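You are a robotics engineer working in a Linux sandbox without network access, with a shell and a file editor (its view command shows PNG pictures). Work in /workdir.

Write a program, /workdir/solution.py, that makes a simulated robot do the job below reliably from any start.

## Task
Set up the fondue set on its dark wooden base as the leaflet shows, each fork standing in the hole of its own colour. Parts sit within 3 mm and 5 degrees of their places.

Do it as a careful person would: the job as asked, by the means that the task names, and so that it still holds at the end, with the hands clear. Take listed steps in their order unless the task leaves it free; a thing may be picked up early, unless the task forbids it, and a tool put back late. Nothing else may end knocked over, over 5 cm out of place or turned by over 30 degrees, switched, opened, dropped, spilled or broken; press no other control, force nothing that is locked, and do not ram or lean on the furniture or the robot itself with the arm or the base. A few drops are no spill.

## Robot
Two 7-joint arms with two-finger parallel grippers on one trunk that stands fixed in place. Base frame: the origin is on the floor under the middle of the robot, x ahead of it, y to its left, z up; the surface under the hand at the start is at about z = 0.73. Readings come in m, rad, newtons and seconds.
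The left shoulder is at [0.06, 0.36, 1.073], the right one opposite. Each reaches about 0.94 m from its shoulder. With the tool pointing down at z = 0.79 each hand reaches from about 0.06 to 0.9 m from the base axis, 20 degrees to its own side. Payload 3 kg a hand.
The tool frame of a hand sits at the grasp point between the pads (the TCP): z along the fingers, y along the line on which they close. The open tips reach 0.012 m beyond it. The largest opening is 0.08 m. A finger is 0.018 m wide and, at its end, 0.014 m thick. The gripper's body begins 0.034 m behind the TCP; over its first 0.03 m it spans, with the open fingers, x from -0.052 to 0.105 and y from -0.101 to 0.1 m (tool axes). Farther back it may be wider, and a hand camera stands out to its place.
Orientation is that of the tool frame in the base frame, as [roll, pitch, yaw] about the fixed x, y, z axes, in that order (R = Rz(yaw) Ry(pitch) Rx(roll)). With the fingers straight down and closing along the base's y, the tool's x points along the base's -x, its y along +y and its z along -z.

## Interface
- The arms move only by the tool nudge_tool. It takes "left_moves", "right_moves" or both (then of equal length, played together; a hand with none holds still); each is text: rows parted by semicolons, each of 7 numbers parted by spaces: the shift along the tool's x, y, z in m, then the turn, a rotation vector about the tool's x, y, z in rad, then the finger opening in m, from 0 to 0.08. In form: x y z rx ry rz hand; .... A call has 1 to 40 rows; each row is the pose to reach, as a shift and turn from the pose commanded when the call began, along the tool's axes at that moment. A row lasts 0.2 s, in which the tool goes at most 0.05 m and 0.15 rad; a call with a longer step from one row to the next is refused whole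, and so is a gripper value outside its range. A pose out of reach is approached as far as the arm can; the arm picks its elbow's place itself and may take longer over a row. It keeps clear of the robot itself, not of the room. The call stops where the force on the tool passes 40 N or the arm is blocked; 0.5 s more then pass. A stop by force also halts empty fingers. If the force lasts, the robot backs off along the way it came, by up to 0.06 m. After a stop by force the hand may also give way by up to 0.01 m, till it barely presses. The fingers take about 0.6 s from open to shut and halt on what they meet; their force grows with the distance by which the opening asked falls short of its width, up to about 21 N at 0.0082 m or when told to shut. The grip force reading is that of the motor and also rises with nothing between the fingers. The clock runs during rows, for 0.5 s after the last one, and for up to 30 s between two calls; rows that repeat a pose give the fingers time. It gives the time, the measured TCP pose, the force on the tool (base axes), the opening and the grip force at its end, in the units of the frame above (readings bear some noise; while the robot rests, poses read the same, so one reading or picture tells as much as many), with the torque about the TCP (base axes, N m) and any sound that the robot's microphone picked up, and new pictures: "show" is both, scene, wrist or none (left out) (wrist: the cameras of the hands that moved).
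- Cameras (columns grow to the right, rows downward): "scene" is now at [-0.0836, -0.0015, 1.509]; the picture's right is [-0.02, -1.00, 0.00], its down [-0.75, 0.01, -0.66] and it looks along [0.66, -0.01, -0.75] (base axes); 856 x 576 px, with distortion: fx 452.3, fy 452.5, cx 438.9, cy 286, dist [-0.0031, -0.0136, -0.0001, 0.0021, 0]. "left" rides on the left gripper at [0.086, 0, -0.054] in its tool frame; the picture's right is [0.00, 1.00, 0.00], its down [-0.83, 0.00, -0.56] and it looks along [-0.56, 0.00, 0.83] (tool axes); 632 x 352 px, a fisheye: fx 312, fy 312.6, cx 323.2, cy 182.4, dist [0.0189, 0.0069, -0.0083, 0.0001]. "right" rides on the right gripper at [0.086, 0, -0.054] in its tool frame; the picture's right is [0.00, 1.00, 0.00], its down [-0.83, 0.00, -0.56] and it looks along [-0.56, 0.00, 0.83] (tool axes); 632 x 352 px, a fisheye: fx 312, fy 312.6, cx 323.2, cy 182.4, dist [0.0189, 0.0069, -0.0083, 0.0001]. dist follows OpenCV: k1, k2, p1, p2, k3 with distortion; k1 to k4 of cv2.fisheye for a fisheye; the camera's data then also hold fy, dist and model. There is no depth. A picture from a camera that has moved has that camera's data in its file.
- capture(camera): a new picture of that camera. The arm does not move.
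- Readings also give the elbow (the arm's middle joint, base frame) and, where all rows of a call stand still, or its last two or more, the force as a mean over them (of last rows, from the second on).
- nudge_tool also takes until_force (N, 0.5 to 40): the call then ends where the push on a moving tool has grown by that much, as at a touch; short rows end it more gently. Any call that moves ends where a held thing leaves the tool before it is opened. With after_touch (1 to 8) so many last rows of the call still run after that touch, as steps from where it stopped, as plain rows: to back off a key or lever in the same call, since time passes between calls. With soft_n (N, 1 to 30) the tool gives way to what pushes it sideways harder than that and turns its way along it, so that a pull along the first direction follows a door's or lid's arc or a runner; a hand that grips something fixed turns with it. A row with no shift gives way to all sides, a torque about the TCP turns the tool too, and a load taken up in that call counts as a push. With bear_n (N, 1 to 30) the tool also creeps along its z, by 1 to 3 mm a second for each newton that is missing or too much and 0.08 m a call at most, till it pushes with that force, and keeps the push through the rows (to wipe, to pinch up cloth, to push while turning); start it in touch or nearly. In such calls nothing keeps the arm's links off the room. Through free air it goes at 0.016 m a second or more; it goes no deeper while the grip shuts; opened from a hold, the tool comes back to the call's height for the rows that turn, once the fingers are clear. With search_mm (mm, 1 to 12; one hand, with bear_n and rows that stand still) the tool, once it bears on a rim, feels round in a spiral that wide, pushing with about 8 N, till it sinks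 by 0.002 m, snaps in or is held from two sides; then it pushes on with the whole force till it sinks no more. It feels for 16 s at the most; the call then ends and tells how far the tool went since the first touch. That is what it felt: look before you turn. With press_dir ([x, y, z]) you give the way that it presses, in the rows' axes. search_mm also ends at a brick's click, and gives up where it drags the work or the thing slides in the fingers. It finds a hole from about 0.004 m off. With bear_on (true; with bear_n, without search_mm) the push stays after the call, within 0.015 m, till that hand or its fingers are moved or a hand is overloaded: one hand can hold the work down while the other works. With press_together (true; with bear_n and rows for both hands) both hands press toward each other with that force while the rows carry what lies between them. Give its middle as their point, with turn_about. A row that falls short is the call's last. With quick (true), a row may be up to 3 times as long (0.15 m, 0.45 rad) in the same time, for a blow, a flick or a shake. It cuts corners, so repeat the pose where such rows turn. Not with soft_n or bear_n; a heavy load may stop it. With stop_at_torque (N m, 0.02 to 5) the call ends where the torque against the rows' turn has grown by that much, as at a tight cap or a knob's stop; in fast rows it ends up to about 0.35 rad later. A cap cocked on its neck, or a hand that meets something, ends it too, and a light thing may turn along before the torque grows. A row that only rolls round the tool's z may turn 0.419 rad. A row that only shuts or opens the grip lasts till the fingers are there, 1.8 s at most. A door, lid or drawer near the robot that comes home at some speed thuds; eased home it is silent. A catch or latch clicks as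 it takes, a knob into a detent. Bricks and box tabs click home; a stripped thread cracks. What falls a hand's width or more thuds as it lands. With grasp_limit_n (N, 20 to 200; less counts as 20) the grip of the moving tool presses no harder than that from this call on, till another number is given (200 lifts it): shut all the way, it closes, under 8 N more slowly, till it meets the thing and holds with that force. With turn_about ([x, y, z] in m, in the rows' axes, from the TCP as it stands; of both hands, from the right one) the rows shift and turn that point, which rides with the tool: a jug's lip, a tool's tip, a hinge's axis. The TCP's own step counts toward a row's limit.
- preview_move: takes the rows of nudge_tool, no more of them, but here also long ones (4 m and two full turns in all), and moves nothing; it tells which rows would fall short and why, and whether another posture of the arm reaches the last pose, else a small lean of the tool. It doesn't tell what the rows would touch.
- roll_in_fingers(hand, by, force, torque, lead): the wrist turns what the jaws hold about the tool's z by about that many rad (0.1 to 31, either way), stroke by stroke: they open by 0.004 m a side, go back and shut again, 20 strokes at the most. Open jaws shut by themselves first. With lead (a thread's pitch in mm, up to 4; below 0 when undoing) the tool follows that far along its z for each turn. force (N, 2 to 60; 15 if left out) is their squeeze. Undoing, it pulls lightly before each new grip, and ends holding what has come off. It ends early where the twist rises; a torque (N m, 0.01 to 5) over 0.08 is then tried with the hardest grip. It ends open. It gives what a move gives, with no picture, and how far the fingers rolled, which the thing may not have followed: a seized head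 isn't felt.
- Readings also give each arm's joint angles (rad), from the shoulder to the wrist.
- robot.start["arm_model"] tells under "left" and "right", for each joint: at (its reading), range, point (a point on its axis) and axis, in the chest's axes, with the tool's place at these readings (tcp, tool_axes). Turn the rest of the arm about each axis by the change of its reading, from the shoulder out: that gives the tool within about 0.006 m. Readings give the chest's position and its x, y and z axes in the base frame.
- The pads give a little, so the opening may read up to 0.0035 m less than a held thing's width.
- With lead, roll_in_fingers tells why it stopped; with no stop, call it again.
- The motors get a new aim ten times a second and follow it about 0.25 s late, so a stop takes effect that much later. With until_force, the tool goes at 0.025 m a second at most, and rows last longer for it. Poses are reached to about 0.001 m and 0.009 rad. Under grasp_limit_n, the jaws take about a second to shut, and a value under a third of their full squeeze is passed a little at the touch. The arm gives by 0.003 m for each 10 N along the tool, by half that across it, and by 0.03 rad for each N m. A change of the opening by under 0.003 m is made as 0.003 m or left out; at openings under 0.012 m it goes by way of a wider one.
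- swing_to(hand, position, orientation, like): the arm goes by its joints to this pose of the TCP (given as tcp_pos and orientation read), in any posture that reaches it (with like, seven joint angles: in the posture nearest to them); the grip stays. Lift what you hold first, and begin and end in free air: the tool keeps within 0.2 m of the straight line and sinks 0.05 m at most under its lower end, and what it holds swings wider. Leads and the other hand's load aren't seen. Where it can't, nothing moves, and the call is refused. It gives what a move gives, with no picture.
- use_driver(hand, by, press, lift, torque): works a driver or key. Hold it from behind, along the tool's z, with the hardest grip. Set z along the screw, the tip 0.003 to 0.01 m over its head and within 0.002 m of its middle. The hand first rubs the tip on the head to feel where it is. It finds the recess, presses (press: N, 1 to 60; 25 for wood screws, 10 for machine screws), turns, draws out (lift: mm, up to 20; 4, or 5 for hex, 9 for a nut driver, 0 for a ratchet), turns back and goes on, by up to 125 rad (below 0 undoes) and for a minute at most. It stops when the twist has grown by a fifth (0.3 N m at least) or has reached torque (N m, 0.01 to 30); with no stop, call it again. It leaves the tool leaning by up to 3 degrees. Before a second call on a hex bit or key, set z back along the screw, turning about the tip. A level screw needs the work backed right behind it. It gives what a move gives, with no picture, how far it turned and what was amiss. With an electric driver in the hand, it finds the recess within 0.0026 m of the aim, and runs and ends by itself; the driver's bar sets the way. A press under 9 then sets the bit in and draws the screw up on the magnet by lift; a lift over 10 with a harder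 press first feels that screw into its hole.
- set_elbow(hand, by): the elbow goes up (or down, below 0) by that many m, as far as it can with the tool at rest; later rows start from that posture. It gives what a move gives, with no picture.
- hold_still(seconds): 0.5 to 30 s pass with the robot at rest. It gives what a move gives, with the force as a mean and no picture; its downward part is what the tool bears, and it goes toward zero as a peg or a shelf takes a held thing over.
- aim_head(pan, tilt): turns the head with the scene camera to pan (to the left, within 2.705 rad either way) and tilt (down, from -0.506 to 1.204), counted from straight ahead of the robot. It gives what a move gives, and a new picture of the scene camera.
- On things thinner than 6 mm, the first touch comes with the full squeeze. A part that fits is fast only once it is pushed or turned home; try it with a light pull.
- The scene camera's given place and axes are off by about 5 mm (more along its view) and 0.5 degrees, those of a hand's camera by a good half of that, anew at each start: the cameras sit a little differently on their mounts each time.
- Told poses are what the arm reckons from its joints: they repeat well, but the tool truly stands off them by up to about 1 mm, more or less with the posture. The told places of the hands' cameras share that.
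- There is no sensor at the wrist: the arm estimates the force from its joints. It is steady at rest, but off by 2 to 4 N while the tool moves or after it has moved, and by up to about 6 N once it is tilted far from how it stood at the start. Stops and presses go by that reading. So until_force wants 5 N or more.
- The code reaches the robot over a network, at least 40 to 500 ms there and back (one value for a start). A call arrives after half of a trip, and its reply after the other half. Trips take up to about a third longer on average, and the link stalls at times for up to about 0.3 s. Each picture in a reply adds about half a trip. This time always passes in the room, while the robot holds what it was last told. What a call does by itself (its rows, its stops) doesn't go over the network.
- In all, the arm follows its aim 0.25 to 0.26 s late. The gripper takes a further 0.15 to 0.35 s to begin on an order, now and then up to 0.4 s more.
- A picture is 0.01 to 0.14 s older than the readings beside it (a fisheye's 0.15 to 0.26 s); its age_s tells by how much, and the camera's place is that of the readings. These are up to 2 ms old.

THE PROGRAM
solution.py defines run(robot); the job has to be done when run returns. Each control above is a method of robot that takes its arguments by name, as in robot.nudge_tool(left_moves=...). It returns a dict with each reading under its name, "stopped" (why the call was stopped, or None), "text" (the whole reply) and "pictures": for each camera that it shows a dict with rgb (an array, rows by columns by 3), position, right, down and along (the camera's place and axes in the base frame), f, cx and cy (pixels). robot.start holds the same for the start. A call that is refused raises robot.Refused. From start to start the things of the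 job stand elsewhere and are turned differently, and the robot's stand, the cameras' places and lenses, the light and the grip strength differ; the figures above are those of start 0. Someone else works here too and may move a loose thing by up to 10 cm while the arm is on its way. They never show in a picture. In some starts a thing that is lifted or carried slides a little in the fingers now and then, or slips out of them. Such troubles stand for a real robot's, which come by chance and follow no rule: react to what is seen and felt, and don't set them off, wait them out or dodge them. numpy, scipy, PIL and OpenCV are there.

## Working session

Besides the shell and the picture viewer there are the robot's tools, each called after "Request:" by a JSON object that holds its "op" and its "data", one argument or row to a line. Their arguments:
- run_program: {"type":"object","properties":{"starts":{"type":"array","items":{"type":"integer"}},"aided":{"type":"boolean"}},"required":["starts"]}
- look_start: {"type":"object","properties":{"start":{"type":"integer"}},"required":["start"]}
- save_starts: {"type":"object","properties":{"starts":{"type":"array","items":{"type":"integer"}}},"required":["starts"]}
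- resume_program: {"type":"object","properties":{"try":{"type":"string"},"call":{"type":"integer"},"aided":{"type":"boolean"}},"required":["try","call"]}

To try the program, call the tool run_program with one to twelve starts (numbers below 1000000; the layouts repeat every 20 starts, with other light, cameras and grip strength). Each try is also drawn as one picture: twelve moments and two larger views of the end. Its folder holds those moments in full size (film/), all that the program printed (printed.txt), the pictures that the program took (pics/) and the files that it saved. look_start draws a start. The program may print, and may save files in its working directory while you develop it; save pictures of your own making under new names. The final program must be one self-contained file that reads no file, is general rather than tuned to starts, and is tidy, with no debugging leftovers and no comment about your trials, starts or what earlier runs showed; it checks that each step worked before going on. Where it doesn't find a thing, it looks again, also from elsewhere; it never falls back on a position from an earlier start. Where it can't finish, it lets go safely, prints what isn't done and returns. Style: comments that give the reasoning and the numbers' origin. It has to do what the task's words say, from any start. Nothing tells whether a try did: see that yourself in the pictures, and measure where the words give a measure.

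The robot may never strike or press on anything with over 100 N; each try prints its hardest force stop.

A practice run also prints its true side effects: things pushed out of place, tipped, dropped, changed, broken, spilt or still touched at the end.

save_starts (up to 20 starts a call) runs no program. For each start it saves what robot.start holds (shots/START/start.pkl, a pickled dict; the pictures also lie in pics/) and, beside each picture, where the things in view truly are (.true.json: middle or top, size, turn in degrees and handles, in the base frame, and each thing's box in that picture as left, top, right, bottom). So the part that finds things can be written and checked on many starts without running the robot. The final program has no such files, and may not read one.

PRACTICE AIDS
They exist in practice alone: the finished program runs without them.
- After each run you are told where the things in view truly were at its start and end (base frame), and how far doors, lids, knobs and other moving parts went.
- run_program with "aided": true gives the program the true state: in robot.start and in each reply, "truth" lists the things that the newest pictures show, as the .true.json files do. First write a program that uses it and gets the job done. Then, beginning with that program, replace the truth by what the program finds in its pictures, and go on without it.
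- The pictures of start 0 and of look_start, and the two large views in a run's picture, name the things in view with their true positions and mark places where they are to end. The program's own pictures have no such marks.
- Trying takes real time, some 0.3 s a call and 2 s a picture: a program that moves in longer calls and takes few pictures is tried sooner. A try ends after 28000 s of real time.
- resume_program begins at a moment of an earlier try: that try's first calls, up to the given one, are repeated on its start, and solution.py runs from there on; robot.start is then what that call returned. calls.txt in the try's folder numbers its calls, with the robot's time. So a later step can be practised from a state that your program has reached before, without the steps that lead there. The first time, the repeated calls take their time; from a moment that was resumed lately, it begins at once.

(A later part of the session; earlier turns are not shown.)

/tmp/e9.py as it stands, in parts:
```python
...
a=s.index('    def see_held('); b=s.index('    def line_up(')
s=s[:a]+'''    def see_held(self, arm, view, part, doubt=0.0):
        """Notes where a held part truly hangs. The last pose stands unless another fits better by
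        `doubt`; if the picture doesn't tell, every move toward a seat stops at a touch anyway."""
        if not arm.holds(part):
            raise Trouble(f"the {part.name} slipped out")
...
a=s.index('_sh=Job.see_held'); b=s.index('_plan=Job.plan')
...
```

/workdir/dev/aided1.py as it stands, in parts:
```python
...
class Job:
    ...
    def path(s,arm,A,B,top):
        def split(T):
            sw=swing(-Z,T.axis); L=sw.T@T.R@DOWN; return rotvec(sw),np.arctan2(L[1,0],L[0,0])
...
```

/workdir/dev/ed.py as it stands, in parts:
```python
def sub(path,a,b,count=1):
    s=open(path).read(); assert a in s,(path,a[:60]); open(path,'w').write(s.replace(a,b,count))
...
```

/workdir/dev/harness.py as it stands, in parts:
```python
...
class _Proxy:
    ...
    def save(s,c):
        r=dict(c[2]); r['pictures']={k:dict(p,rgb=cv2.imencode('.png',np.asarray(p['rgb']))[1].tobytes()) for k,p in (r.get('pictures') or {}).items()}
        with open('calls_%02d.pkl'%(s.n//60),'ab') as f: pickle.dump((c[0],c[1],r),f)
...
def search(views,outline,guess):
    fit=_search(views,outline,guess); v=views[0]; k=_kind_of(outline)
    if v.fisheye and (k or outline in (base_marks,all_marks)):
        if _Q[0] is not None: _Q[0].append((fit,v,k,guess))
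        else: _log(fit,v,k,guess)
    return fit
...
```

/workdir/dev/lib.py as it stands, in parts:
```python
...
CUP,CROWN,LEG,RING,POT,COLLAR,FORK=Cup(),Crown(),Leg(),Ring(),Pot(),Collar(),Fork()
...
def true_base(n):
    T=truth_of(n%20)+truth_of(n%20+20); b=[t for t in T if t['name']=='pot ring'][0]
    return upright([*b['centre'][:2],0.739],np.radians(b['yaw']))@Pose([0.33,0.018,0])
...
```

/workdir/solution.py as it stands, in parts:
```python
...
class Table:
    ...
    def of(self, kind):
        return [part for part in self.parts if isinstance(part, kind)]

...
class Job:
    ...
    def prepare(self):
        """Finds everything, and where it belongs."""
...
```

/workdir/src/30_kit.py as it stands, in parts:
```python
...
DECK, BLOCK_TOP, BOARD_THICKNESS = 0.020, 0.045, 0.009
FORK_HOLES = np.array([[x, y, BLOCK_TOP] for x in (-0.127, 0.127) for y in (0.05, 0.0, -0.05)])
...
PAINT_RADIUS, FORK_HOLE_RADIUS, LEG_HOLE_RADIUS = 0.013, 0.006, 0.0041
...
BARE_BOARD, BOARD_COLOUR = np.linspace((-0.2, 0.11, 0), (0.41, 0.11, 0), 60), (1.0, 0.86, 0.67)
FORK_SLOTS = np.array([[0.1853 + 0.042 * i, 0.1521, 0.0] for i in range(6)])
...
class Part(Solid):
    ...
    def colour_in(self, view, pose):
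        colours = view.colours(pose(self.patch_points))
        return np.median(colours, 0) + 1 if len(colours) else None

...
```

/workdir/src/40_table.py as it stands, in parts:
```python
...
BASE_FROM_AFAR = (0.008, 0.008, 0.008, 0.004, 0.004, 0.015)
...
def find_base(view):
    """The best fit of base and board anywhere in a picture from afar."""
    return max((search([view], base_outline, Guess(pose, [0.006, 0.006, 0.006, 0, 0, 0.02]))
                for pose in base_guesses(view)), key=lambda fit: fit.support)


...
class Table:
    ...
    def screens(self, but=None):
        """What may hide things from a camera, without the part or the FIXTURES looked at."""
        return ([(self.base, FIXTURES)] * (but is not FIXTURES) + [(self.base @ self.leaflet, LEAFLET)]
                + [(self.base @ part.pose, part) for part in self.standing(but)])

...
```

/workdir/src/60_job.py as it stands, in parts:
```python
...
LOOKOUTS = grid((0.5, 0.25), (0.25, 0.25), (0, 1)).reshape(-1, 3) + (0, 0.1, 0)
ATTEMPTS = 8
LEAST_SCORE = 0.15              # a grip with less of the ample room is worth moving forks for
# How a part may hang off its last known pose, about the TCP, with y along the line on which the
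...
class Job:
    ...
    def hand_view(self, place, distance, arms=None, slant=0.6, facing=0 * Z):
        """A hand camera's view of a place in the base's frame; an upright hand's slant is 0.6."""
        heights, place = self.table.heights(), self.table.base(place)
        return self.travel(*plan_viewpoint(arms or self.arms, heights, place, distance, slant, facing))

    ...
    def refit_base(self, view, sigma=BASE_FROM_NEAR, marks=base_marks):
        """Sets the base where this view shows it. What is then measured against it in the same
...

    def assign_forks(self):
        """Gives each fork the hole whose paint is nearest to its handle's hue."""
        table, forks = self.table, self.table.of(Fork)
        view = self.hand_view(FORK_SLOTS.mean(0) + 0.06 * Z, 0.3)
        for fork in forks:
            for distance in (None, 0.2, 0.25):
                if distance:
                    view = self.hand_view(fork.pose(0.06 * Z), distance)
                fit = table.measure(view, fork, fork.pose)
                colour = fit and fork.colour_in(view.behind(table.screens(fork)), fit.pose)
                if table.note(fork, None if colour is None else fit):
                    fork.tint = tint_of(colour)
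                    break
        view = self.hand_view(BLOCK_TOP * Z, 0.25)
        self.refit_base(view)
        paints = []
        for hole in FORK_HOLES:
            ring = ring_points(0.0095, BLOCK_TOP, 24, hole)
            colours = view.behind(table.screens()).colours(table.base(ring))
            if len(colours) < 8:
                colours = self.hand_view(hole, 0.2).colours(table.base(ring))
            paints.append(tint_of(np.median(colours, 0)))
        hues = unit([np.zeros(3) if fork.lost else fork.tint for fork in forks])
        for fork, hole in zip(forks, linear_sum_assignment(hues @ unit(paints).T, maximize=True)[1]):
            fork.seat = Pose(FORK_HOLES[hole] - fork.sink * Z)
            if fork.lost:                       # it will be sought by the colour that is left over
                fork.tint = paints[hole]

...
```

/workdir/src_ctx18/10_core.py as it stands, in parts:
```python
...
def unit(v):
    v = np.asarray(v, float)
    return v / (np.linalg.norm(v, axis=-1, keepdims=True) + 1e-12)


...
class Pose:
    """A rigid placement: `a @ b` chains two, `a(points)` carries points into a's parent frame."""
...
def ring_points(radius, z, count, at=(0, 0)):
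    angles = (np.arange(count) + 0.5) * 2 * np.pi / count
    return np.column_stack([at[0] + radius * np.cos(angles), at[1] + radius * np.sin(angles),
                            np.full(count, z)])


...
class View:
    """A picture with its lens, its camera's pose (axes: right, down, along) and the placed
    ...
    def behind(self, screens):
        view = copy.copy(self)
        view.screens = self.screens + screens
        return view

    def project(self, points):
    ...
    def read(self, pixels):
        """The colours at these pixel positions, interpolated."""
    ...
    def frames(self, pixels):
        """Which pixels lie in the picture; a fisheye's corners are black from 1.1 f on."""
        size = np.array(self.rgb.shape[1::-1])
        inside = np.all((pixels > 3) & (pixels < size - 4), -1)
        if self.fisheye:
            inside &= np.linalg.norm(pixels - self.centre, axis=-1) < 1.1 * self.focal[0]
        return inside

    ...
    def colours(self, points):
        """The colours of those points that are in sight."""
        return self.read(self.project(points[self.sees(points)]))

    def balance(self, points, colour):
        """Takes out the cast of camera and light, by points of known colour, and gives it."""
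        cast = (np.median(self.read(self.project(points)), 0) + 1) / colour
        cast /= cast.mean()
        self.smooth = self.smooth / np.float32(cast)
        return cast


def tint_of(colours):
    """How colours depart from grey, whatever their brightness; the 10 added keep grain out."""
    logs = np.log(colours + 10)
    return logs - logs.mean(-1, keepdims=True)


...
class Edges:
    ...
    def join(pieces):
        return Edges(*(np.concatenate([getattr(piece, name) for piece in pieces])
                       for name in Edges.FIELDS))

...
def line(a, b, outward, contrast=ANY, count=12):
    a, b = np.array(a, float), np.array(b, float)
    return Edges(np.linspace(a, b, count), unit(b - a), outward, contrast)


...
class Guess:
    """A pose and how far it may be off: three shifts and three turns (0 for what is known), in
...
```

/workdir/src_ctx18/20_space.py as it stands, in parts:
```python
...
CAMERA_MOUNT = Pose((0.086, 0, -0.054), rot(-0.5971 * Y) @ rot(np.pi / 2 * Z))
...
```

```bash
cd /workdir; grep -n "cast" src/20_space.py src/40_table.py src/50_moves.py | head -20; sed -n '/def calibrate/,/^    def /p' src/20_space.py; sed -n '/def look/,/^    def /p' src/20_space.py; sed -n 1,60p src/30_kit.py; sed -n '/def lay_out_steps/,/^    def /p' src/60_job.py; for r in runs/048_start1000 runs/048_start1005 runs/052_start1012 runs/052_start1023; do ls $r/pics/*.png | wc -l; done; ls runs/*/calls_*.pkl | wc -l
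```

```text
src/20_space.py:199:        self.mount_error, self.mount_support, self.cast = Pose(), 0.0, np.ones(3)
src/20_space.py:283:        view = View(picture, self.cast)
src/20_space.py:292:        tell its colour cast."""
src/20_space.py:297:        self.cast = self.cast * view.balance(shanks, np.ones(3))
src/50_moves.py:178:    R = np.broadcast_to(R, (*p.shape, 3))
src/50_moves.py:271:        R = np.broadcast_to(R, (*p.shape, 3))
    def calibrate(self):
        """Finds how the camera sits on its mount from where it sees the wide open fingers, whose
        place is known; the try in which most of their outline agreed is kept. Their white shanks
        tell its colour cast."""
        view, pads = self.view(), pad_outline(self.width)
        view.pose, view.screens = CAMERA_MOUNT, []
        shanks = [(0.01, side * (self.width / 2 + y), z) for side in (1, -1)
                  for y, z in np.linspace((0.011, -0.016), (0.019, -0.027), 6)]
        self.cast = self.cast * view.balance(shanks, np.ones(3))
        # The mount is off by some 3 mm and 0.25 degrees, and more along the line of sight.
        guess = Guess(Pose(), [0.003, 0.003, 0.004, 0.004, 0.004, 0.004], CAMERA_MOUNT)
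        fit = search([view], lambda eye: pads, guess)
        if fit.support > self.mount_support:
            self.mount_error = CAMERA_MOUNT.inv() @ fit.pose.inv() @ CAMERA_MOUNT
            self.mount_support = fit.support

    def score(self, heights, p, R, *openings):


# ---------------------------------------------------------------------------------------------
# The kit. Sizes were measured in close views and by touch. Each part's frame has its origin in
# the middle of its underside and z along its axis; the base's x runs along its length.
# ---------------------------------------------------------------------------------------------

DECK, BLOCK_TOP, BOARD_THICKNESS = 0.020, 0.045, 0.009
FORK_HOLES = np.array([[x, y, BLOCK_TOP] for x in (-0.127, 0.127) for y in (0.05, 0.0, -0.05)])
LEG_HOLES = np.array([0.059 * heading(a) + DECK * Z for a in np.radians([90, 210, 330])])
PAINT_RADIUS, FORK_HOLE_RADIUS, LEG_HOLE_RADIUS = 0.013, 0.006, 0.0041
# Against the wood, brass has less blue for its green, the red enamel less green for its red, and
# paper more blue for its red.
GOLD_INSIDE, RED_INSIDE, PALE_INSIDE = unit([[0, -0.6, 1], [-0.5, 1, 0.3], [0.4, 0, -1]])
FINE = 0.002                    # spacing of the points that fill the height map

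# The base lies in a nest of battens on the parts board, which also bears the racks and rails.
BOARD = ((-0.42, -0.093, -BOARD_THICKNESS), (0.42, 0.217, 0.0))
BLOCKS = (((-0.145, -0.075, 0), (-0.109, 0.075, BLOCK_TOP)),
          ((0.109, -0.075, 0), (0.145, 0.075, BLOCK_TOP)))
FORK_RACK = ((0.167, 0.139, 0), (0.413, 0.165, 0.030))
LEG_RACK = ((-0.158, 0.149, 0), (-0.032, 0.175, 0.011))
BATTENS = (((-0.073, -0.085, 0), (0.073, 0.085, 0.006)), ((-0.155, -0.038, 0), (0.155, 0.038, 0.006)))
RAILS = (((-0.369, -0.088, 0), (-0.361, 0.052, 0.008)), ((-0.299, -0.088, 0), (-0.291, 0.052, 0.008)))
FIXTURES = Solid(boxes=[BOARD, ((-0.145, -0.075, 0), (0.145, 0.075, DECK)), *BLOCKS, *BATTENS, *RAILS,
                        FORK_RACK, LEG_RACK])
FIXTURE_SURFACE = FIXTURES.points(FINE)
BARE_BOARD, BOARD_COLOUR = np.linspace((-0.2, 0.11, 0), (0.41, 0.11, 0), 60), (1.0, 0.86, 0.67)
FORK_SLOTS = np.array([[0.1853 + 0.042 * i, 0.1521, 0.0] for i in range(6)])
LEG_SLOTS = np.array([[-0.05 - 0.045 * i, 0.1626, 0.003] for i in range(3)])

BASE_MARKS = Edges.join(
    [circle(PAINT_RADIUS, BLOCK_TOP, BRIGHT_INSIDE, 24, hole) for hole in FORK_HOLES]
    + [circle(FORK_HOLE_RADIUS, BLOCK_TOP, DARK_INSIDE, 16, hole) for hole in FORK_HOLES]
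    + [circle(LEG_HOLE_RADIUS, DECK, DARK_INSIDE, 16, hole) for hole in LEG_HOLES])
RACK_MARKS = Edges.join(
    [circle(0.0056, FORK_RACK[1][2], DARK_INSIDE, 16, slot) for slot in FORK_SLOTS]
    + [circle(LEG_HOLE_RADIUS, LEG_RACK[1][2], DARK_INSIDE, 16, slot) for slot in LEG_SLOTS])


def base_marks(eye):
    """The paint rings and holes, which give the base's pose finely from close by."""
    return BASE_MARKS


def all_marks(eye):
    """With the racks' holes as well, for work at the racks."""
    return Edges.join([BASE_MARKS, RACK_MARKS])


def at_racks(pose):
    return pose.p[1] > FORK_RACK[0][1]


def base_outline(eye):
    """What shows of the base and its board from afar; it tells their two ends apart."""
    return Edges.join([BASE_MARKS, box_outline(*BOARD, eye, ANY, 0.02)]
                      + [box_outline(*block, eye, DARK_INSIDE, 0.01) for block in BLOCKS])


    def lay_out_steps(self):
        """Gives each part its seat, and lists them in the leaflet's order."""
        table = self.table
        (cup,), (crown,), (ring,), (pot,), (collar,) = map(table.of, (Cup, Crown, Ring, Pot, Collar))
        legs = table.of(Leg)
        for part, z in ((cup, 0.0097), (crown, 0.0395), (ring, 0.0894), (pot, 0.0930), (collar, 0.1645)):
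            part.seat = Pose(z * Z)
        for leg, hole in zip(legs, LEG_HOLES[::-1]):
            leg.seat = Pose(hole - leg.sink * Z)
        crown.rests_on, ring.rests_on, pot.rests_on, collar.rests_on = [cup], legs, [ring], [pot]
        self.assign_forks()
        # Block by block; in each the far hole first, as a nearer fork would hide it from the hand.
        forks = sorted(table.of(Fork),
                       key=lambda fork: (fork.seat.p[0], -table.base(fork.seat.p * Y)[0]))
        self.steps = [cup, crown, *legs, ring, pot, collar, *forks]
        for part in self.steps:
            part.home = part.home or part.pose

    def take_care(self, part):
108
107
104
106
664
```

```bash
cd /workdir; cat > dev/paint.py <<'EOF'
exec(open('/workdir/dev/lib.py').read())
import os
def load(f):
    d=json.load(open(f[:-4]+'.json')); d['rgb']=np.array(Image.open(f).convert('RGB')); return d
def cast_of(pic):
    v=View(pic); v.pose=CAMERA_MOUNT
    sh=[(0.01, side*(0.04+y), z) for side in (1,-1) for y,z in np.linspace((0.011,-0.016),(0.019,-0.027),6)]
    return v.balance(sh,np.ones(3))
out=[]
runs=sorted(glob.glob('runs/048_*')+glob.glob('runs/052_*'))[int(sys.argv[1])::2]
for r in runs:
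    n=int(r.split('start')[1]); base=true_base(n)
    casts={s:cast_of(load(f'{r}/pics/000_{s}.png')) for s in ('left','right')}
    # the stand differs: find the base from the head
    sc=[f for f in sorted(glob.glob(f'{r}/pics/*_scene.png'))][1]
    hv=View(load(sc)); base=find_base(hv).pose; hv.balance(base(BARE_BOARD),BOARD_COLOUR)
    views=[('head',hv)]
    for f in sorted(glob.glob(f'{r}/pics/*.png')):
        k,s=os.path.basename(f)[:-4].split('_')
        if s=='scene' or not 7<int(k)<36: continue
        views.append((k+s[0],View(load(f),casts[s])))
    for tag,v in views:
        if v.frames(v.project(base(FORK_HOLES))).sum()<3: continue
        if tag=='head': b=base
        else:
            fit=search([v],base_marks,Guess(base,BASE_FROM_AFAR)); b=fit.pose
            if fit.support<0.45: continue
        P=[]
        for h in FORK_HOLES:
            pts=b(ring_points(0.0095,BLOCK_TOP,24,h)); c=v.colours(pts)
            raw=np.median(v.rgb[tuple(np.clip(np.round(v.project(pts)).astype(int)[:,::-1],0,np.array(v.rgb.shape[:2])-1).T)],0)
            P.append((np.median(c,0) if len(c)>8 else np.full(3,np.nan),raw,np.linalg.norm(b(h)-v.pose.p),unit(b(h)-v.pose.p)))
        F=[]
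        for s in FORK_SLOTS:
            c=FORK.colour_in(v,b@Pose(s)); F.append(c if c is not None else np.full(3,np.nan))
        out.append(dict(n=n,tag=tag,P=P,F=F))
    print(n,len(out),flush=True)
pickle.dump(out,open(f'/tmp/paint{sys.argv[1]}.pkl','wb'))
EOF
(OMP_NUM_THREADS=1 timeout 400 python3 dev/paint.py 0 > /tmp/p0.txt 2>&1 &) ; OMP_NUM_THREADS=1 timeout 400 python3 dev/paint.py 1 | tail -3; sleep 5; tail -3 /tmp/p0.txt
```

```text
1019 97
1021 107
1023 117
1018 102
1020 111
1022 121
```

```bash
cd /workdir; cat > dev/paint2.py <<'EOF'
exec(open('/workdir/dev/lib.py').read())
D=pickle.load(open('/tmp/paint0.pkl','rb'))+pickle.load(open('/tmp/paint1.pkl','rb'))
e1,e2=unit([2,-1,-1]),unit([0,1,-1])
hue=lambda t:np.degrees(np.arctan2(t@e2,t@e1))
W,H=1300,700
im=Image.new('RGB',(W,H),'white');d=ImageDraw.Draw(im)
for r in D:
    for c,raw,dist,_ in r['P']:
        if np.isnan(c[0]): continue
        t=tint_of(c);x=(hue(t)+180)%360/360*W;y=H-np.linalg.norm(t)*380
        col=(255,0,0) if raw.max()>248 else (0,0,0)
        if r['tag']=='head': d.rectangle((x-2,y-2,x+2,y+2),outline=(0,160,0))
        else: d.ellipse((x-2,y-2,x+2,y+2),fill=col if dist<.36 else None,outline=col)
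    for c in r['F']:
        if np.isnan(c[0]) or r['tag']=='head': continue
        t=tint_of(c);x=(hue(t)+180)%360/360*W;y=H-np.linalg.norm(t)*380
        d.line((x-2,y,x+2,y),fill=(0,0,255));d.line((x,y-2,x,y+2),fill=(0,0,255))
for s in np.arange(0,1.8,.2): d.text((0,H-s*380-10),'%.1f'%s,fill='black')
for h in range(-180,180,30): d.text(((h+180)/360*W,0),str(h),fill='black')
im.save('/tmp/a.png')
for r in D:
    if r['n']==1016: print(r['tag'],' '.join('%4.0f/%.2f'%(hue(tint_of(p[0])),np.linalg.norm(tint_of(p[0]))) for p in r['P']),'|',' '.join('%4.0f/%.2f'%(hue(tint_of(c)),np.linalg.norm(tint_of(c))) for c in r['F']))
EOF
python3 dev/paint2.py
```

```text
head  100/0.25   46/0.56    5/0.57  -78/0.15   17/0.20 -121/0.14 | -133/0.34   48/0.94  -42/0.33   34/0.96   18/0.86   75/0.44
008r  128/0.48   53/0.98    3/0.81  -82/0.46   35/0.68 -142/0.54 | -143/0.63 -118/0.27   52/0.61  -68/0.41   -6/0.33  nan/nan
010r  126/0.45   52/0.80    0/0.56  nan/nan  nan/nan  nan/nan |  nan/nan  nan/nan  nan/nan  nan/nan  nan/nan  nan/nan
011r   55/0.05   46/0.12  -12/0.11  -74/0.36   30/0.59 -136/0.36 |  nan/nan  nan/nan  nan/nan  nan/nan  nan/nan  nan/nan
015l  nan/nan  nan/nan  nan/nan  -79/0.46   37/0.82 -146/0.65 |  nan/nan  nan/nan  nan/nan  nan/nan  nan/nan  nan/nan
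017l  nan/nan  nan/nan  nan/nan  -80/0.32   31/0.41 -135/0.27 | -140/0.50   51/1.27  -63/0.42   37/1.23   13/1.07   89/0.50
019l  121/0.47   52/0.92    6/0.80  -85/0.26   26/0.28 -137/0.17 | -141/0.51  nan/nan  nan/nan  nan/nan  nan/nan  nan/nan
020l  113/0.38   51/0.80  nan/nan  -80/0.43   33/0.59 -139/0.44 | -121/0.21  nan/nan  nan/nan  nan/nan  nan/nan  nan/nan
022l  105/0.34   50/0.68 -130/0.04  -77/0.42   35/0.53 -139/0.45 | -140/0.43   51/1.29  -57/0.38   37/1.18   15/0.99   88/0.49
023l  120/0.46   55/0.89    6/0.83  -84/0.30   50/0.17 -144/0.12 |  nan/nan  nan/nan  nan/nan  nan/nan  nan/nan  nan/nan
```

View /tmp/a.png

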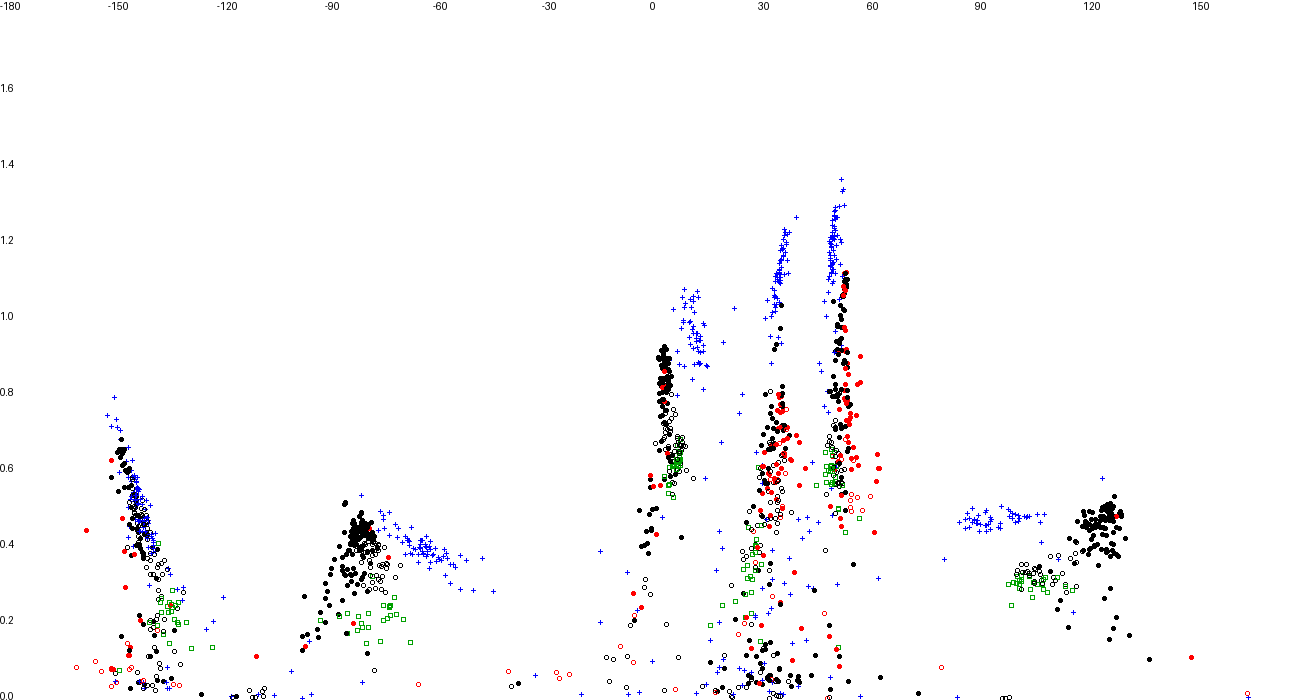

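```bash
cd /workdir; cp -r src src_ctx19; cat dev/ed.py; python3 - <<'EOF'
exec(open('dev/ed.py').read())
sub(J,'''        view = self.hand_view(BLOCK_TOP * Z, 0.25)
        self.refit_base(view)
        paints = []
        for hole in FORK_HOLES:
            ring = ring_points(0.0095, BLOCK_TOP, 24, hole)
            colours = view.behind(table.screens()).colours(table.base(ring))
            if len(colours) < 8:
                colours = self.hand_view(hole, 0.2).colours(table.base(ring))
            paints.append(tint_of(np.median(colours, 0)))
        hues =''','''        paints = self.read_paints()
        hues =''')
sub(J,'''    def assign_forks(self):
''','''    def read_paints(self):
        """The tints of the holes' paint. Glare whitens a paint and, where the picture clips, turns
        orange to yellow. It changes with the line of sight, so both hands look, and again at
        another slant while a paint stays pale; its deepest reading counts."""
        table, paints = self.table, np.zeros((len(FORK_HOLES), 3))
        for slant in (0.6, 0.0, 0.9):
            for arm in self.arms:
                try:
                    view = self.hand_view(BLOCK_TOP * Z, 0.25, [arm], slant)
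                except Trouble:
                    continue
                self.refit_base(view)
                for i, hole in enumerate(FORK_HOLES):
                    ring = ring_points((FORK_HOLE_RADIUS + PAINT_RADIUS) / 2, BLOCK_TOP, 24, hole)
                    colours = view.behind(table.screens()).colours(table.base(ring))
                    if len(colours) >= len(ring) / 3:
                        paints[i] = max(paints[i], tint_of(np.median(colours, 0)), key=np.linalg.norm)
            if np.linalg.norm(paints, axis=1).min() > PALE_TINT:
                break
        return paints

    def assign_forks(self):
''')
sub(J,'''ATTEMPTS = 8
''','''PALE_TINT = 0.35                # out of glare, the paints' tints are 0.4 to 1.1 deep
ATTEMPTS = 8
''')
EOF
cat dev/opts.py; cat dev/build.sh; grep -n "upto" -B3 -A8 dev/harness.py | head -80; grep -n "^def log\|^def say\|LOG" dev/harness.py | head
```

```text
def sub(path,a,b,count=1):
    s=open(path).read(); assert a in s,(path,a[:60]); open(path,'w').write(s.replace(a,b,count))
def cut(path,a,b,new):
    s=open(path).read(); i=s.index(a); j=s.index(b,i) if b else len(s); open(path,'w').write(s[:i]+new+s[j:])
C,S,K,T,M,J=['/workdir/src/%s.py'%n for n in ('10_core','20_space','30_kit','40_table','50_moves','60_job')]

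OPTS=dict(cap=500,goon=True,only=[0,1,2,3,8,9,10,11],stand=dict(fork=[(0.012,0.003),(0.0,-0.04),(-0.011,-0.004),(0.02,-0.03)],leg=[(0.0,-0.035),(-0.02,0.0)]))
#!/bin/bash
# build.sh [final] : concatenates src (+ harness unless final) into solution.py
cd /workdir; cat src/*.py > solution.py; [ "$1" = final ] || cat dev/opts.py dev/harness.py >> solution.py
python -m py_compile solution.py && wc -l solution.py
146-    s.steps=[T.parts[i] for i in d['steps']]
147-if OPTS.get('state'):
148-    def _w(s):
149:        _restore(s,OPTS['state']); s.steps=s.steps[:OPTS.get('upto',14)]
150-        if OPTS.get('parts'): s.steps=[s.table.parts[i] for i in OPTS['parts']]
151-    Job.prepare=_w
152-if OPTS.get('goon'):
153-    _asm=Job.assemble
154-    def _a(s,steps):
155-        if steps is not s.steps: return _asm(s,steps)
156-        left=list(steps)
157-        while True:
```

```bash
cd /workdir; cat > dev/colour_probe.py <<'EOF'


def run(robot):
    job = Job(robot)
    real = job.read_paints
    e1, e2 = unit([2, -1, -1]), unit([0, 1, -1])
    say = lambda t: '%4.0f/%.2f' % (np.degrees(np.arctan2(t @ e2, t @ e1)), np.linalg.norm(t))
    count, look = [0], job.hand_view
    def counted(*a, **k):
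        count[0] += 1
        return look(*a, **k)
    def spy():
        job.hand_view = counted
        job.paints = real()
        return job.paints
    job.read_paints = spy
    job.prepare()
    print('views', count[0], 'paint', *map(say, job.paints))
    forks = [next(f for f in job.table.of(Fork) if np.allclose(f.seat.p[:2], h[:2])) for h in FORK_HOLES]
    print('        forks', *[say(f.tint) for f in forks])
EOF
cat src/*.py dev/colour_probe.py > solution.py; python3 -m py_compile solution.py
```

```text
(no output)
```

Request:
{"op": "run_program", "data": {
  "starts": [1016,1004,1009,1013]
}}

```text
start 1016: the program ran to its end; ended at 95 s after 18 calls; force stops 0; side effects: none; picture: runs/053_start1016/film.png
truly, at the start (base frame, m): burner cup middle [0.553, 0.081, 0.756], turned 30.0 degrees; burner crown middle [0.648, 0.016, 0.751], turned 106.0 degrees; stand leg middle [0.615, -0.1, 0.786], turned 90.0 degrees; stand leg middle [0.615, -0.145, 0.786], turned 90.0 degrees; stand leg middle [0.615, -0.19, 0.786], turned 90.0 degrees; pot ring middle [0.795, -0.38, 0.751], turned 90.0 degrees; cheese pot middle [0.82, 0.277, 0.779], turned 87.0 degrees; splash collar middle [0.637, -0.3, 0.751], turned 90.0 degrees; fondue fork middle [0.625, 0.303, 0.836], turned 90.0 degrees; fondue fork middle [0.625, 0.177, 0.836], turned 90.0 degrees; fondue fork middle [0.625, 0.345, 0.836], turned 90.0 degrees; fondue fork middle [0.625, 0.135, 0.836], turned 90.0 degrees; fondue fork middle [0.625, 0.261, 0.836], turned 90.0 degrees; fondue fork middle [0.625, 0.219, 0.836], turned 90.0 degrees; fondue leaflet middle [0.45, -0.25, 0.863], turned 90.0 degrees; peg middle [0.455, 0.305, 0.738], turned -175.0 degrees
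truly, at the end (base frame, m): burner cup middle [0.553, 0.081, 0.756], turned 30.0 degrees; burner crown middle [0.648, 0.016, 0.751], turned 106.0 degrees; stand leg middle [0.615, -0.1, 0.786], turned 90.0 degrees; stand leg middle [0.615, -0.145, 0.786], turned 90.0 degrees; stand leg middle [0.615, -0.19, 0.786], turned 90.0 degrees; pot ring middle [0.795, -0.38, 0.751], turned 90.0 degrees; cheese pot middle [0.82, 0.277, 0.779], turned 87.0 degrees; splash collar middle [0.637, -0.3, 0.751], turned 90.0 degrees; fondue fork middle [0.625, 0.303, 0.836], turned 90.0 degrees; fondue fork middle [0.625, 0.177, 0.836], turned 90.0 degrees; fondue fork middle [0.625, 0.345, 0.836], turned 90.0 degrees; fondue fork middle [0.625, 0.135, 0.836], turned 90.0 degrees; fondue fork middle [0.625, 0.261, 0.836], turned 90.0 degrees; fondue fork middle [0.625, 0.219, 0.836], turned 90.0 degrees; fondue base middle [0.777, -0.05, 0.761], turned 90.0 degrees; fondue parts board middle [0.715, -0.05, 0.749], turned 90.0 degrees
views 2 paint  124/0.49   53/1.00    4/0.83  -78/0.45   35/0.72 -143/0.50
        forks   94/0.49   52/1.26   13/0.96  -60/0.37   36/1.13 -139/0.42

start 1004: the program ran to its end; ended at 95 s after 17 calls; force stops 0; side effects: none; picture: runs/053_start1004/film.png
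truly, at the start (base frame, m): burner cup middle [0.713, 0.04, 0.757], turned -103.0 degrees; burner crown middle [0.809, -0.124, 0.747], turned 44.0 degrees; stand leg middle [0.735, 0.1, 0.786], turned -90.0 degrees; stand leg middle [0.735, 0.145, 0.786], turned -90.0 degrees; stand leg middle [0.735, 0.19, 0.786], turned -90.0 degrees; pot ring middle [0.555, 0.38, 0.751], turned -90.0 degrees; cheese pot middle [0.484, -0.259, 0.779], turned -173.0 degrees; splash collar middle [0.713, 0.3, 0.751], turned -90.0 degrees; fondue fork middle [0.725, -0.303, 0.836], turned -90.0 degrees; fondue fork middle [0.725, -0.177, 0.836], turned -90.0 degrees; fondue fork middle [0.725, -0.345, 0.836], turned -90.0 degrees; fondue fork middle [0.725, -0.135, 0.836], turned -90.0 degrees; fondue fork middle [0.725, -0.261, 0.836], turned -90.0 degrees; fondue fork middle [0.725, -0.219, 0.836], turned -90.0 degrees; fondue base middle [0.573, 0.05, 0.761], turned -90.0 degrees; fondue parts board middle [0.635, 0.05, 0.749], turned -90.0 degrees
truly, at the end (base frame, m): burner cup middle [0.713, 0.04, 0.757], turned -103.0 degrees; burner crown middle [0.809, -0.124, 0.747], turned 44.0 degrees; stand leg middle [0.735, 0.1, 0.786], turned -90.0 degrees; stand leg middle [0.735, 0.145, 0.786], turned -90.0 degrees; stand leg middle [0.735, 0.19, 0.786], turned -90.0 degrees; pot ring middle [0.555, 0.38, 0.751], turned -90.0 degrees; cheese pot middle [0.484, -0.259, 0.779], turned -173.0 degrees; splash collar middle [0.713, 0.3, 0.751], turned -90.0 degrees; fondue fork middle [0.725, -0.303, 0.836], turned -90.0 degrees; fondue fork middle [0.725, -0.177, 0.836], turned -90.0 degrees; fondue fork middle [0.725, -0.345, 0.836], turned -90.0 degrees; fondue fork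 middle [0.725, -0.135, 0.836], turned -90.0 degrees; fondue fork middle [0.725, -0.261, 0.836], turned -90.0 degrees; fondue fork middle [0.725, -0.219, 0.836], turned -90.0 degrees; fondue base middle [0.573, 0.05, 0.761], turned -90.0 degrees; fondue parts board middle [0.635, 0.05, 0.749], turned -90.0 degrees
views 2 paint  121/0.47   52/1.00    5/0.84  -78/0.45   36/0.95 -146/0.64
        forks  115/0.54   54/1.36    9/1.04  -74/0.53   40/1.28 -148/0.75

start 1009: the program ran to its end; ended at 86 s after 16 calls; force stops 0; side effects: none; picture: runs/053_start1009/film.png
truly, at the start (base frame, m): burner cup middle [0.483, -0.076, 0.752], turned -36.0 degrees; burner crown middle [0.575, -0.12, 0.751], turned 90.0 degrees; stand leg middle [0.565, -0.2, 0.786], turned 90.0 degrees; stand leg middle [0.565, -0.245, 0.786], turned 90.0 degrees; stand leg middle [0.565, -0.29, 0.786], turned 90.0 degrees; pot ring middle [0.745, -0.48, 0.751], turned 90.0 degrees; cheese pot middle [0.786, 0.206, 0.779], turned -134.0 degrees; splash collar middle [0.587, -0.4, 0.751], turned 90.0 degrees; fondue fork middle [0.575, 0.203, 0.836], turned 90.0 degrees; fondue fork middle [0.575, 0.077, 0.836], turned 90.0 degrees; fondue fork middle [0.575, 0.245, 0.836], turned 90.0 degrees; fondue fork middle [0.575, 0.035, 0.836], turned 90.0 degrees; fondue fork middle [0.575, 0.161, 0.836], turned 90.0 degrees; fondue fork middle [0.575, 0.119, 0.836], turned 90.0 degrees; fondue leaflet middle [0.4, -0.35, 0.863], turned 90.0 degrees; peg middle [0.405, 0.205, 0.738], turned -175.0 degrees
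truly, at the end (base frame, m): burner cup middle [0.483, -0.076, 0.752], turned -36.0 degrees; burner crown middle [0.575, -0.12, 0.751], turned 90.0 degrees; stand leg middle [0.565, -0.2, 0.786], turned 90.0 degrees; stand leg middle [0.565, -0.245, 0.786], turned 90.0 degrees; stand leg middle [0.565, -0.29, 0.786], turned 90.0 degrees; pot ring middle [0.745, -0.48, 0.751], turned 90.0 degrees; cheese pot middle [0.786, 0.206, 0.779], turned -134.0 degrees; splash collar middle [0.587, -0.4, 0.751], turned 90.0 degrees; fondue fork middle [0.575, 0.203, 0.836], turned 90.0 degrees; fondue fork middle [0.575, 0.077, 0.836], turned 90.0 degrees; fondue fork middle [0.575, 0.245, 0.836], turned 90.0 degrees; fondue fork middle [0.575, 0.035, 0.836], turned 90.0 degrees; fondue fork middle [0.575, 0.161, 0.836], turned 90.0 degrees; fondue fork middle [0.575, 0.119, 0.836], turned 90.0 degrees; fondue base middle [0.727, -0.15, 0.761], turned 90.0 degrees; fondue parts board middle [0.665, -0.15, 0.749], turned 90.0 degrees
views 2 paint  123/0.50   53/1.03    4/0.87  -78/0.42   32/0.67 -140/0.42
        forks   89/0.48   50/1.28   14/0.97  -60/0.40   36/1.16 -141/0.46

start 1013: the program ran to its end; ended at 84 s after 17 calls; force stops 0; side effects: none; picture: runs/053_start1013/film.png
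truly, at the start (base frame, m): burner cup middle [0.467, 0.183, 0.757], turned -133.0 degrees; burner crown middle [0.438, 0.014, 0.747], turned 125.0 degrees; stand leg middle [0.515, -0.1, 0.786], turned 90.0 degrees; stand leg middle [0.515, -0.145, 0.786], turned 90.0 degrees; stand leg middle [0.515, -0.19, 0.786], turned 90.0 degrees; pot ring middle [0.695, -0.38, 0.751], turned 90.0 degrees; cheese pot middle [0.715, 0.303, 0.779], turned 54.0 degrees; splash collar middle [0.537, -0.3, 0.751], turned 90.0 degrees; fondue fork middle [0.525, 0.303, 0.836], turned 90.0 degrees; fondue fork middle [0.525, 0.177, 0.836], turned 90.0 degrees; fondue fork middle [0.525, 0.345, 0.836], turned 90.0 degrees; fondue fork middle [0.525, 0.135, 0.836], turned 90.0 degrees; fondue fork middle [0.525, 0.261, 0.836], turned 90.0 degrees; fondue fork middle [0.525, 0.219, 0.836], turned 90.0 degrees; fondue leaflet middle [0.35, -0.25, 0.863], turned 90.0 degrees; fondue parts board middle [0.615, -0.05, 0.749], turned 90.0 degrees
truly, at the end (base frame, m): burner cup middle [0.467, 0.183, 0.757], turned -133.0 degrees; burner crown middle [0.438, 0.014, 0.747], turned 125.0 degrees; stand leg middle [0.515, -0.1, 0.786], turned 90.0 degrees; stand leg middle [0.515, -0.145, 0.786], turned 90.0 degrees; stand leg middle [0.515, -0.19, 0.786], turned 90.0 degrees; pot ring middle [0.695, -0.38, 0.751], turned 90.0 degrees; cheese pot middle [0.715, 0.303, 0.779], turned 54.0 degrees; splash collar middle [0.537, -0.3, 0.751], turned 90.0 degrees; fondue fork middle [0.525, 0.303, 0.836], turned 90.0 degrees; fondue fork middle [0.525, 0.177, 0.836], turned 90.0 degrees; fondue fork middle [0.525, 0.345, 0.836], turned 90.0 degrees; fondue fork middle [0.525, 0.135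, 0.836], turned 90.0 degrees; fondue fork middle [0.525, 0.261, 0.836], turned 90.0 degrees; fondue fork middle [0.525, 0.219, 0.836], turned 90.0 degrees; fondue base middle [0.677, -0.05, 0.761], turned 90.0 degrees; fondue parts board middle [0.615, -0.05, 0.749], turned 90.0 degrees
views 2 paint  123/0.50   53/1.02    5/0.90  -81/0.40   33/0.70 -143/0.46
        forks   94/0.45   50/1.20   13/0.95  -63/0.38   37/1.14 -139/0.41
```

```bash
cd /workdir; dev/build.sh final; awk 'length>105' solution.py; diff solution_final_v2.py solution.py; cp solution.py solution_final_v3.py; tail -15 solution.py
```

```text
2700 solution.py
1994a1995
> PALE_TINT = 0.35                # out of glare, the paints' tints are 0.4 to 1.1 deep
2165a2167,2187
>     def read_paints(self):
>         """The tints of the holes' paint. Glare whitens a paint and, where the picture clips, turns
>         orange to yellow. It changes with the line of sight, so both hands look, and again at
>         another slant while a paint stays pale; its deepest reading counts."""
>         table, paints = self.table, np.zeros((len(FORK_HOLES), 3))
>         for slant in (0.6, 0.0, 0.9):
>             for arm in self.arms:
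>                 try:
>                     view = self.hand_view(BLOCK_TOP * Z, 0.25, [arm], slant)
>                 except Trouble:
>                     continue
>                 self.refit_base(view)
>                 for i, hole in enumerate(FORK_HOLES):
>                     ring = ring_points((FORK_HOLE_RADIUS + PAINT_RADIUS) / 2, BLOCK_TOP, 24, hole)
>                     colours = view.behind(table.screens()).colours(table.base(ring))
>                     if len(colours) >= len(ring) / 3:
>                         paints[i] = max(paints[i], tint_of(np.median(colours, 0)), key=np.linalg.norm)
>             if np.linalg.norm(paints, axis=1).min() > PALE_TINT:
>                 break
>         return paints
> 
2179,2187c2201
<         view = self.hand_view(BLOCK_TOP * Z, 0.25)
<         self.refit_base(view)
<         paints = []
<         for hole in FORK_HOLES:
<             ring = ring_points(0.0095, BLOCK_TOP, 24, hole)
<             colours = view.behind(table.screens()).colours(table.base(ring))
<             if len(colours) < 8:
<                 colours = self.hand_view(hole, 0.2).colours(table.base(ring))
<             paints.append(tint_of(np.median(colours, 0)))
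---
>         paints = self.read_paints()


def run(robot):
    job = Job(robot)
    try:
        job.prepare()
        job.work()
    except Trouble as trouble:
        left = [part.name for part in job.steps if part.misfit > 1] or ["all parts"]
        print(f"Not done: {trouble}. Not in place: {', '.join(left)}.")
    for arm in job.arms:
        try:
            job.park(arm)
        except Trouble as trouble:
            print(f"The {arm.side} arm did not get clear: {trouble}")
```

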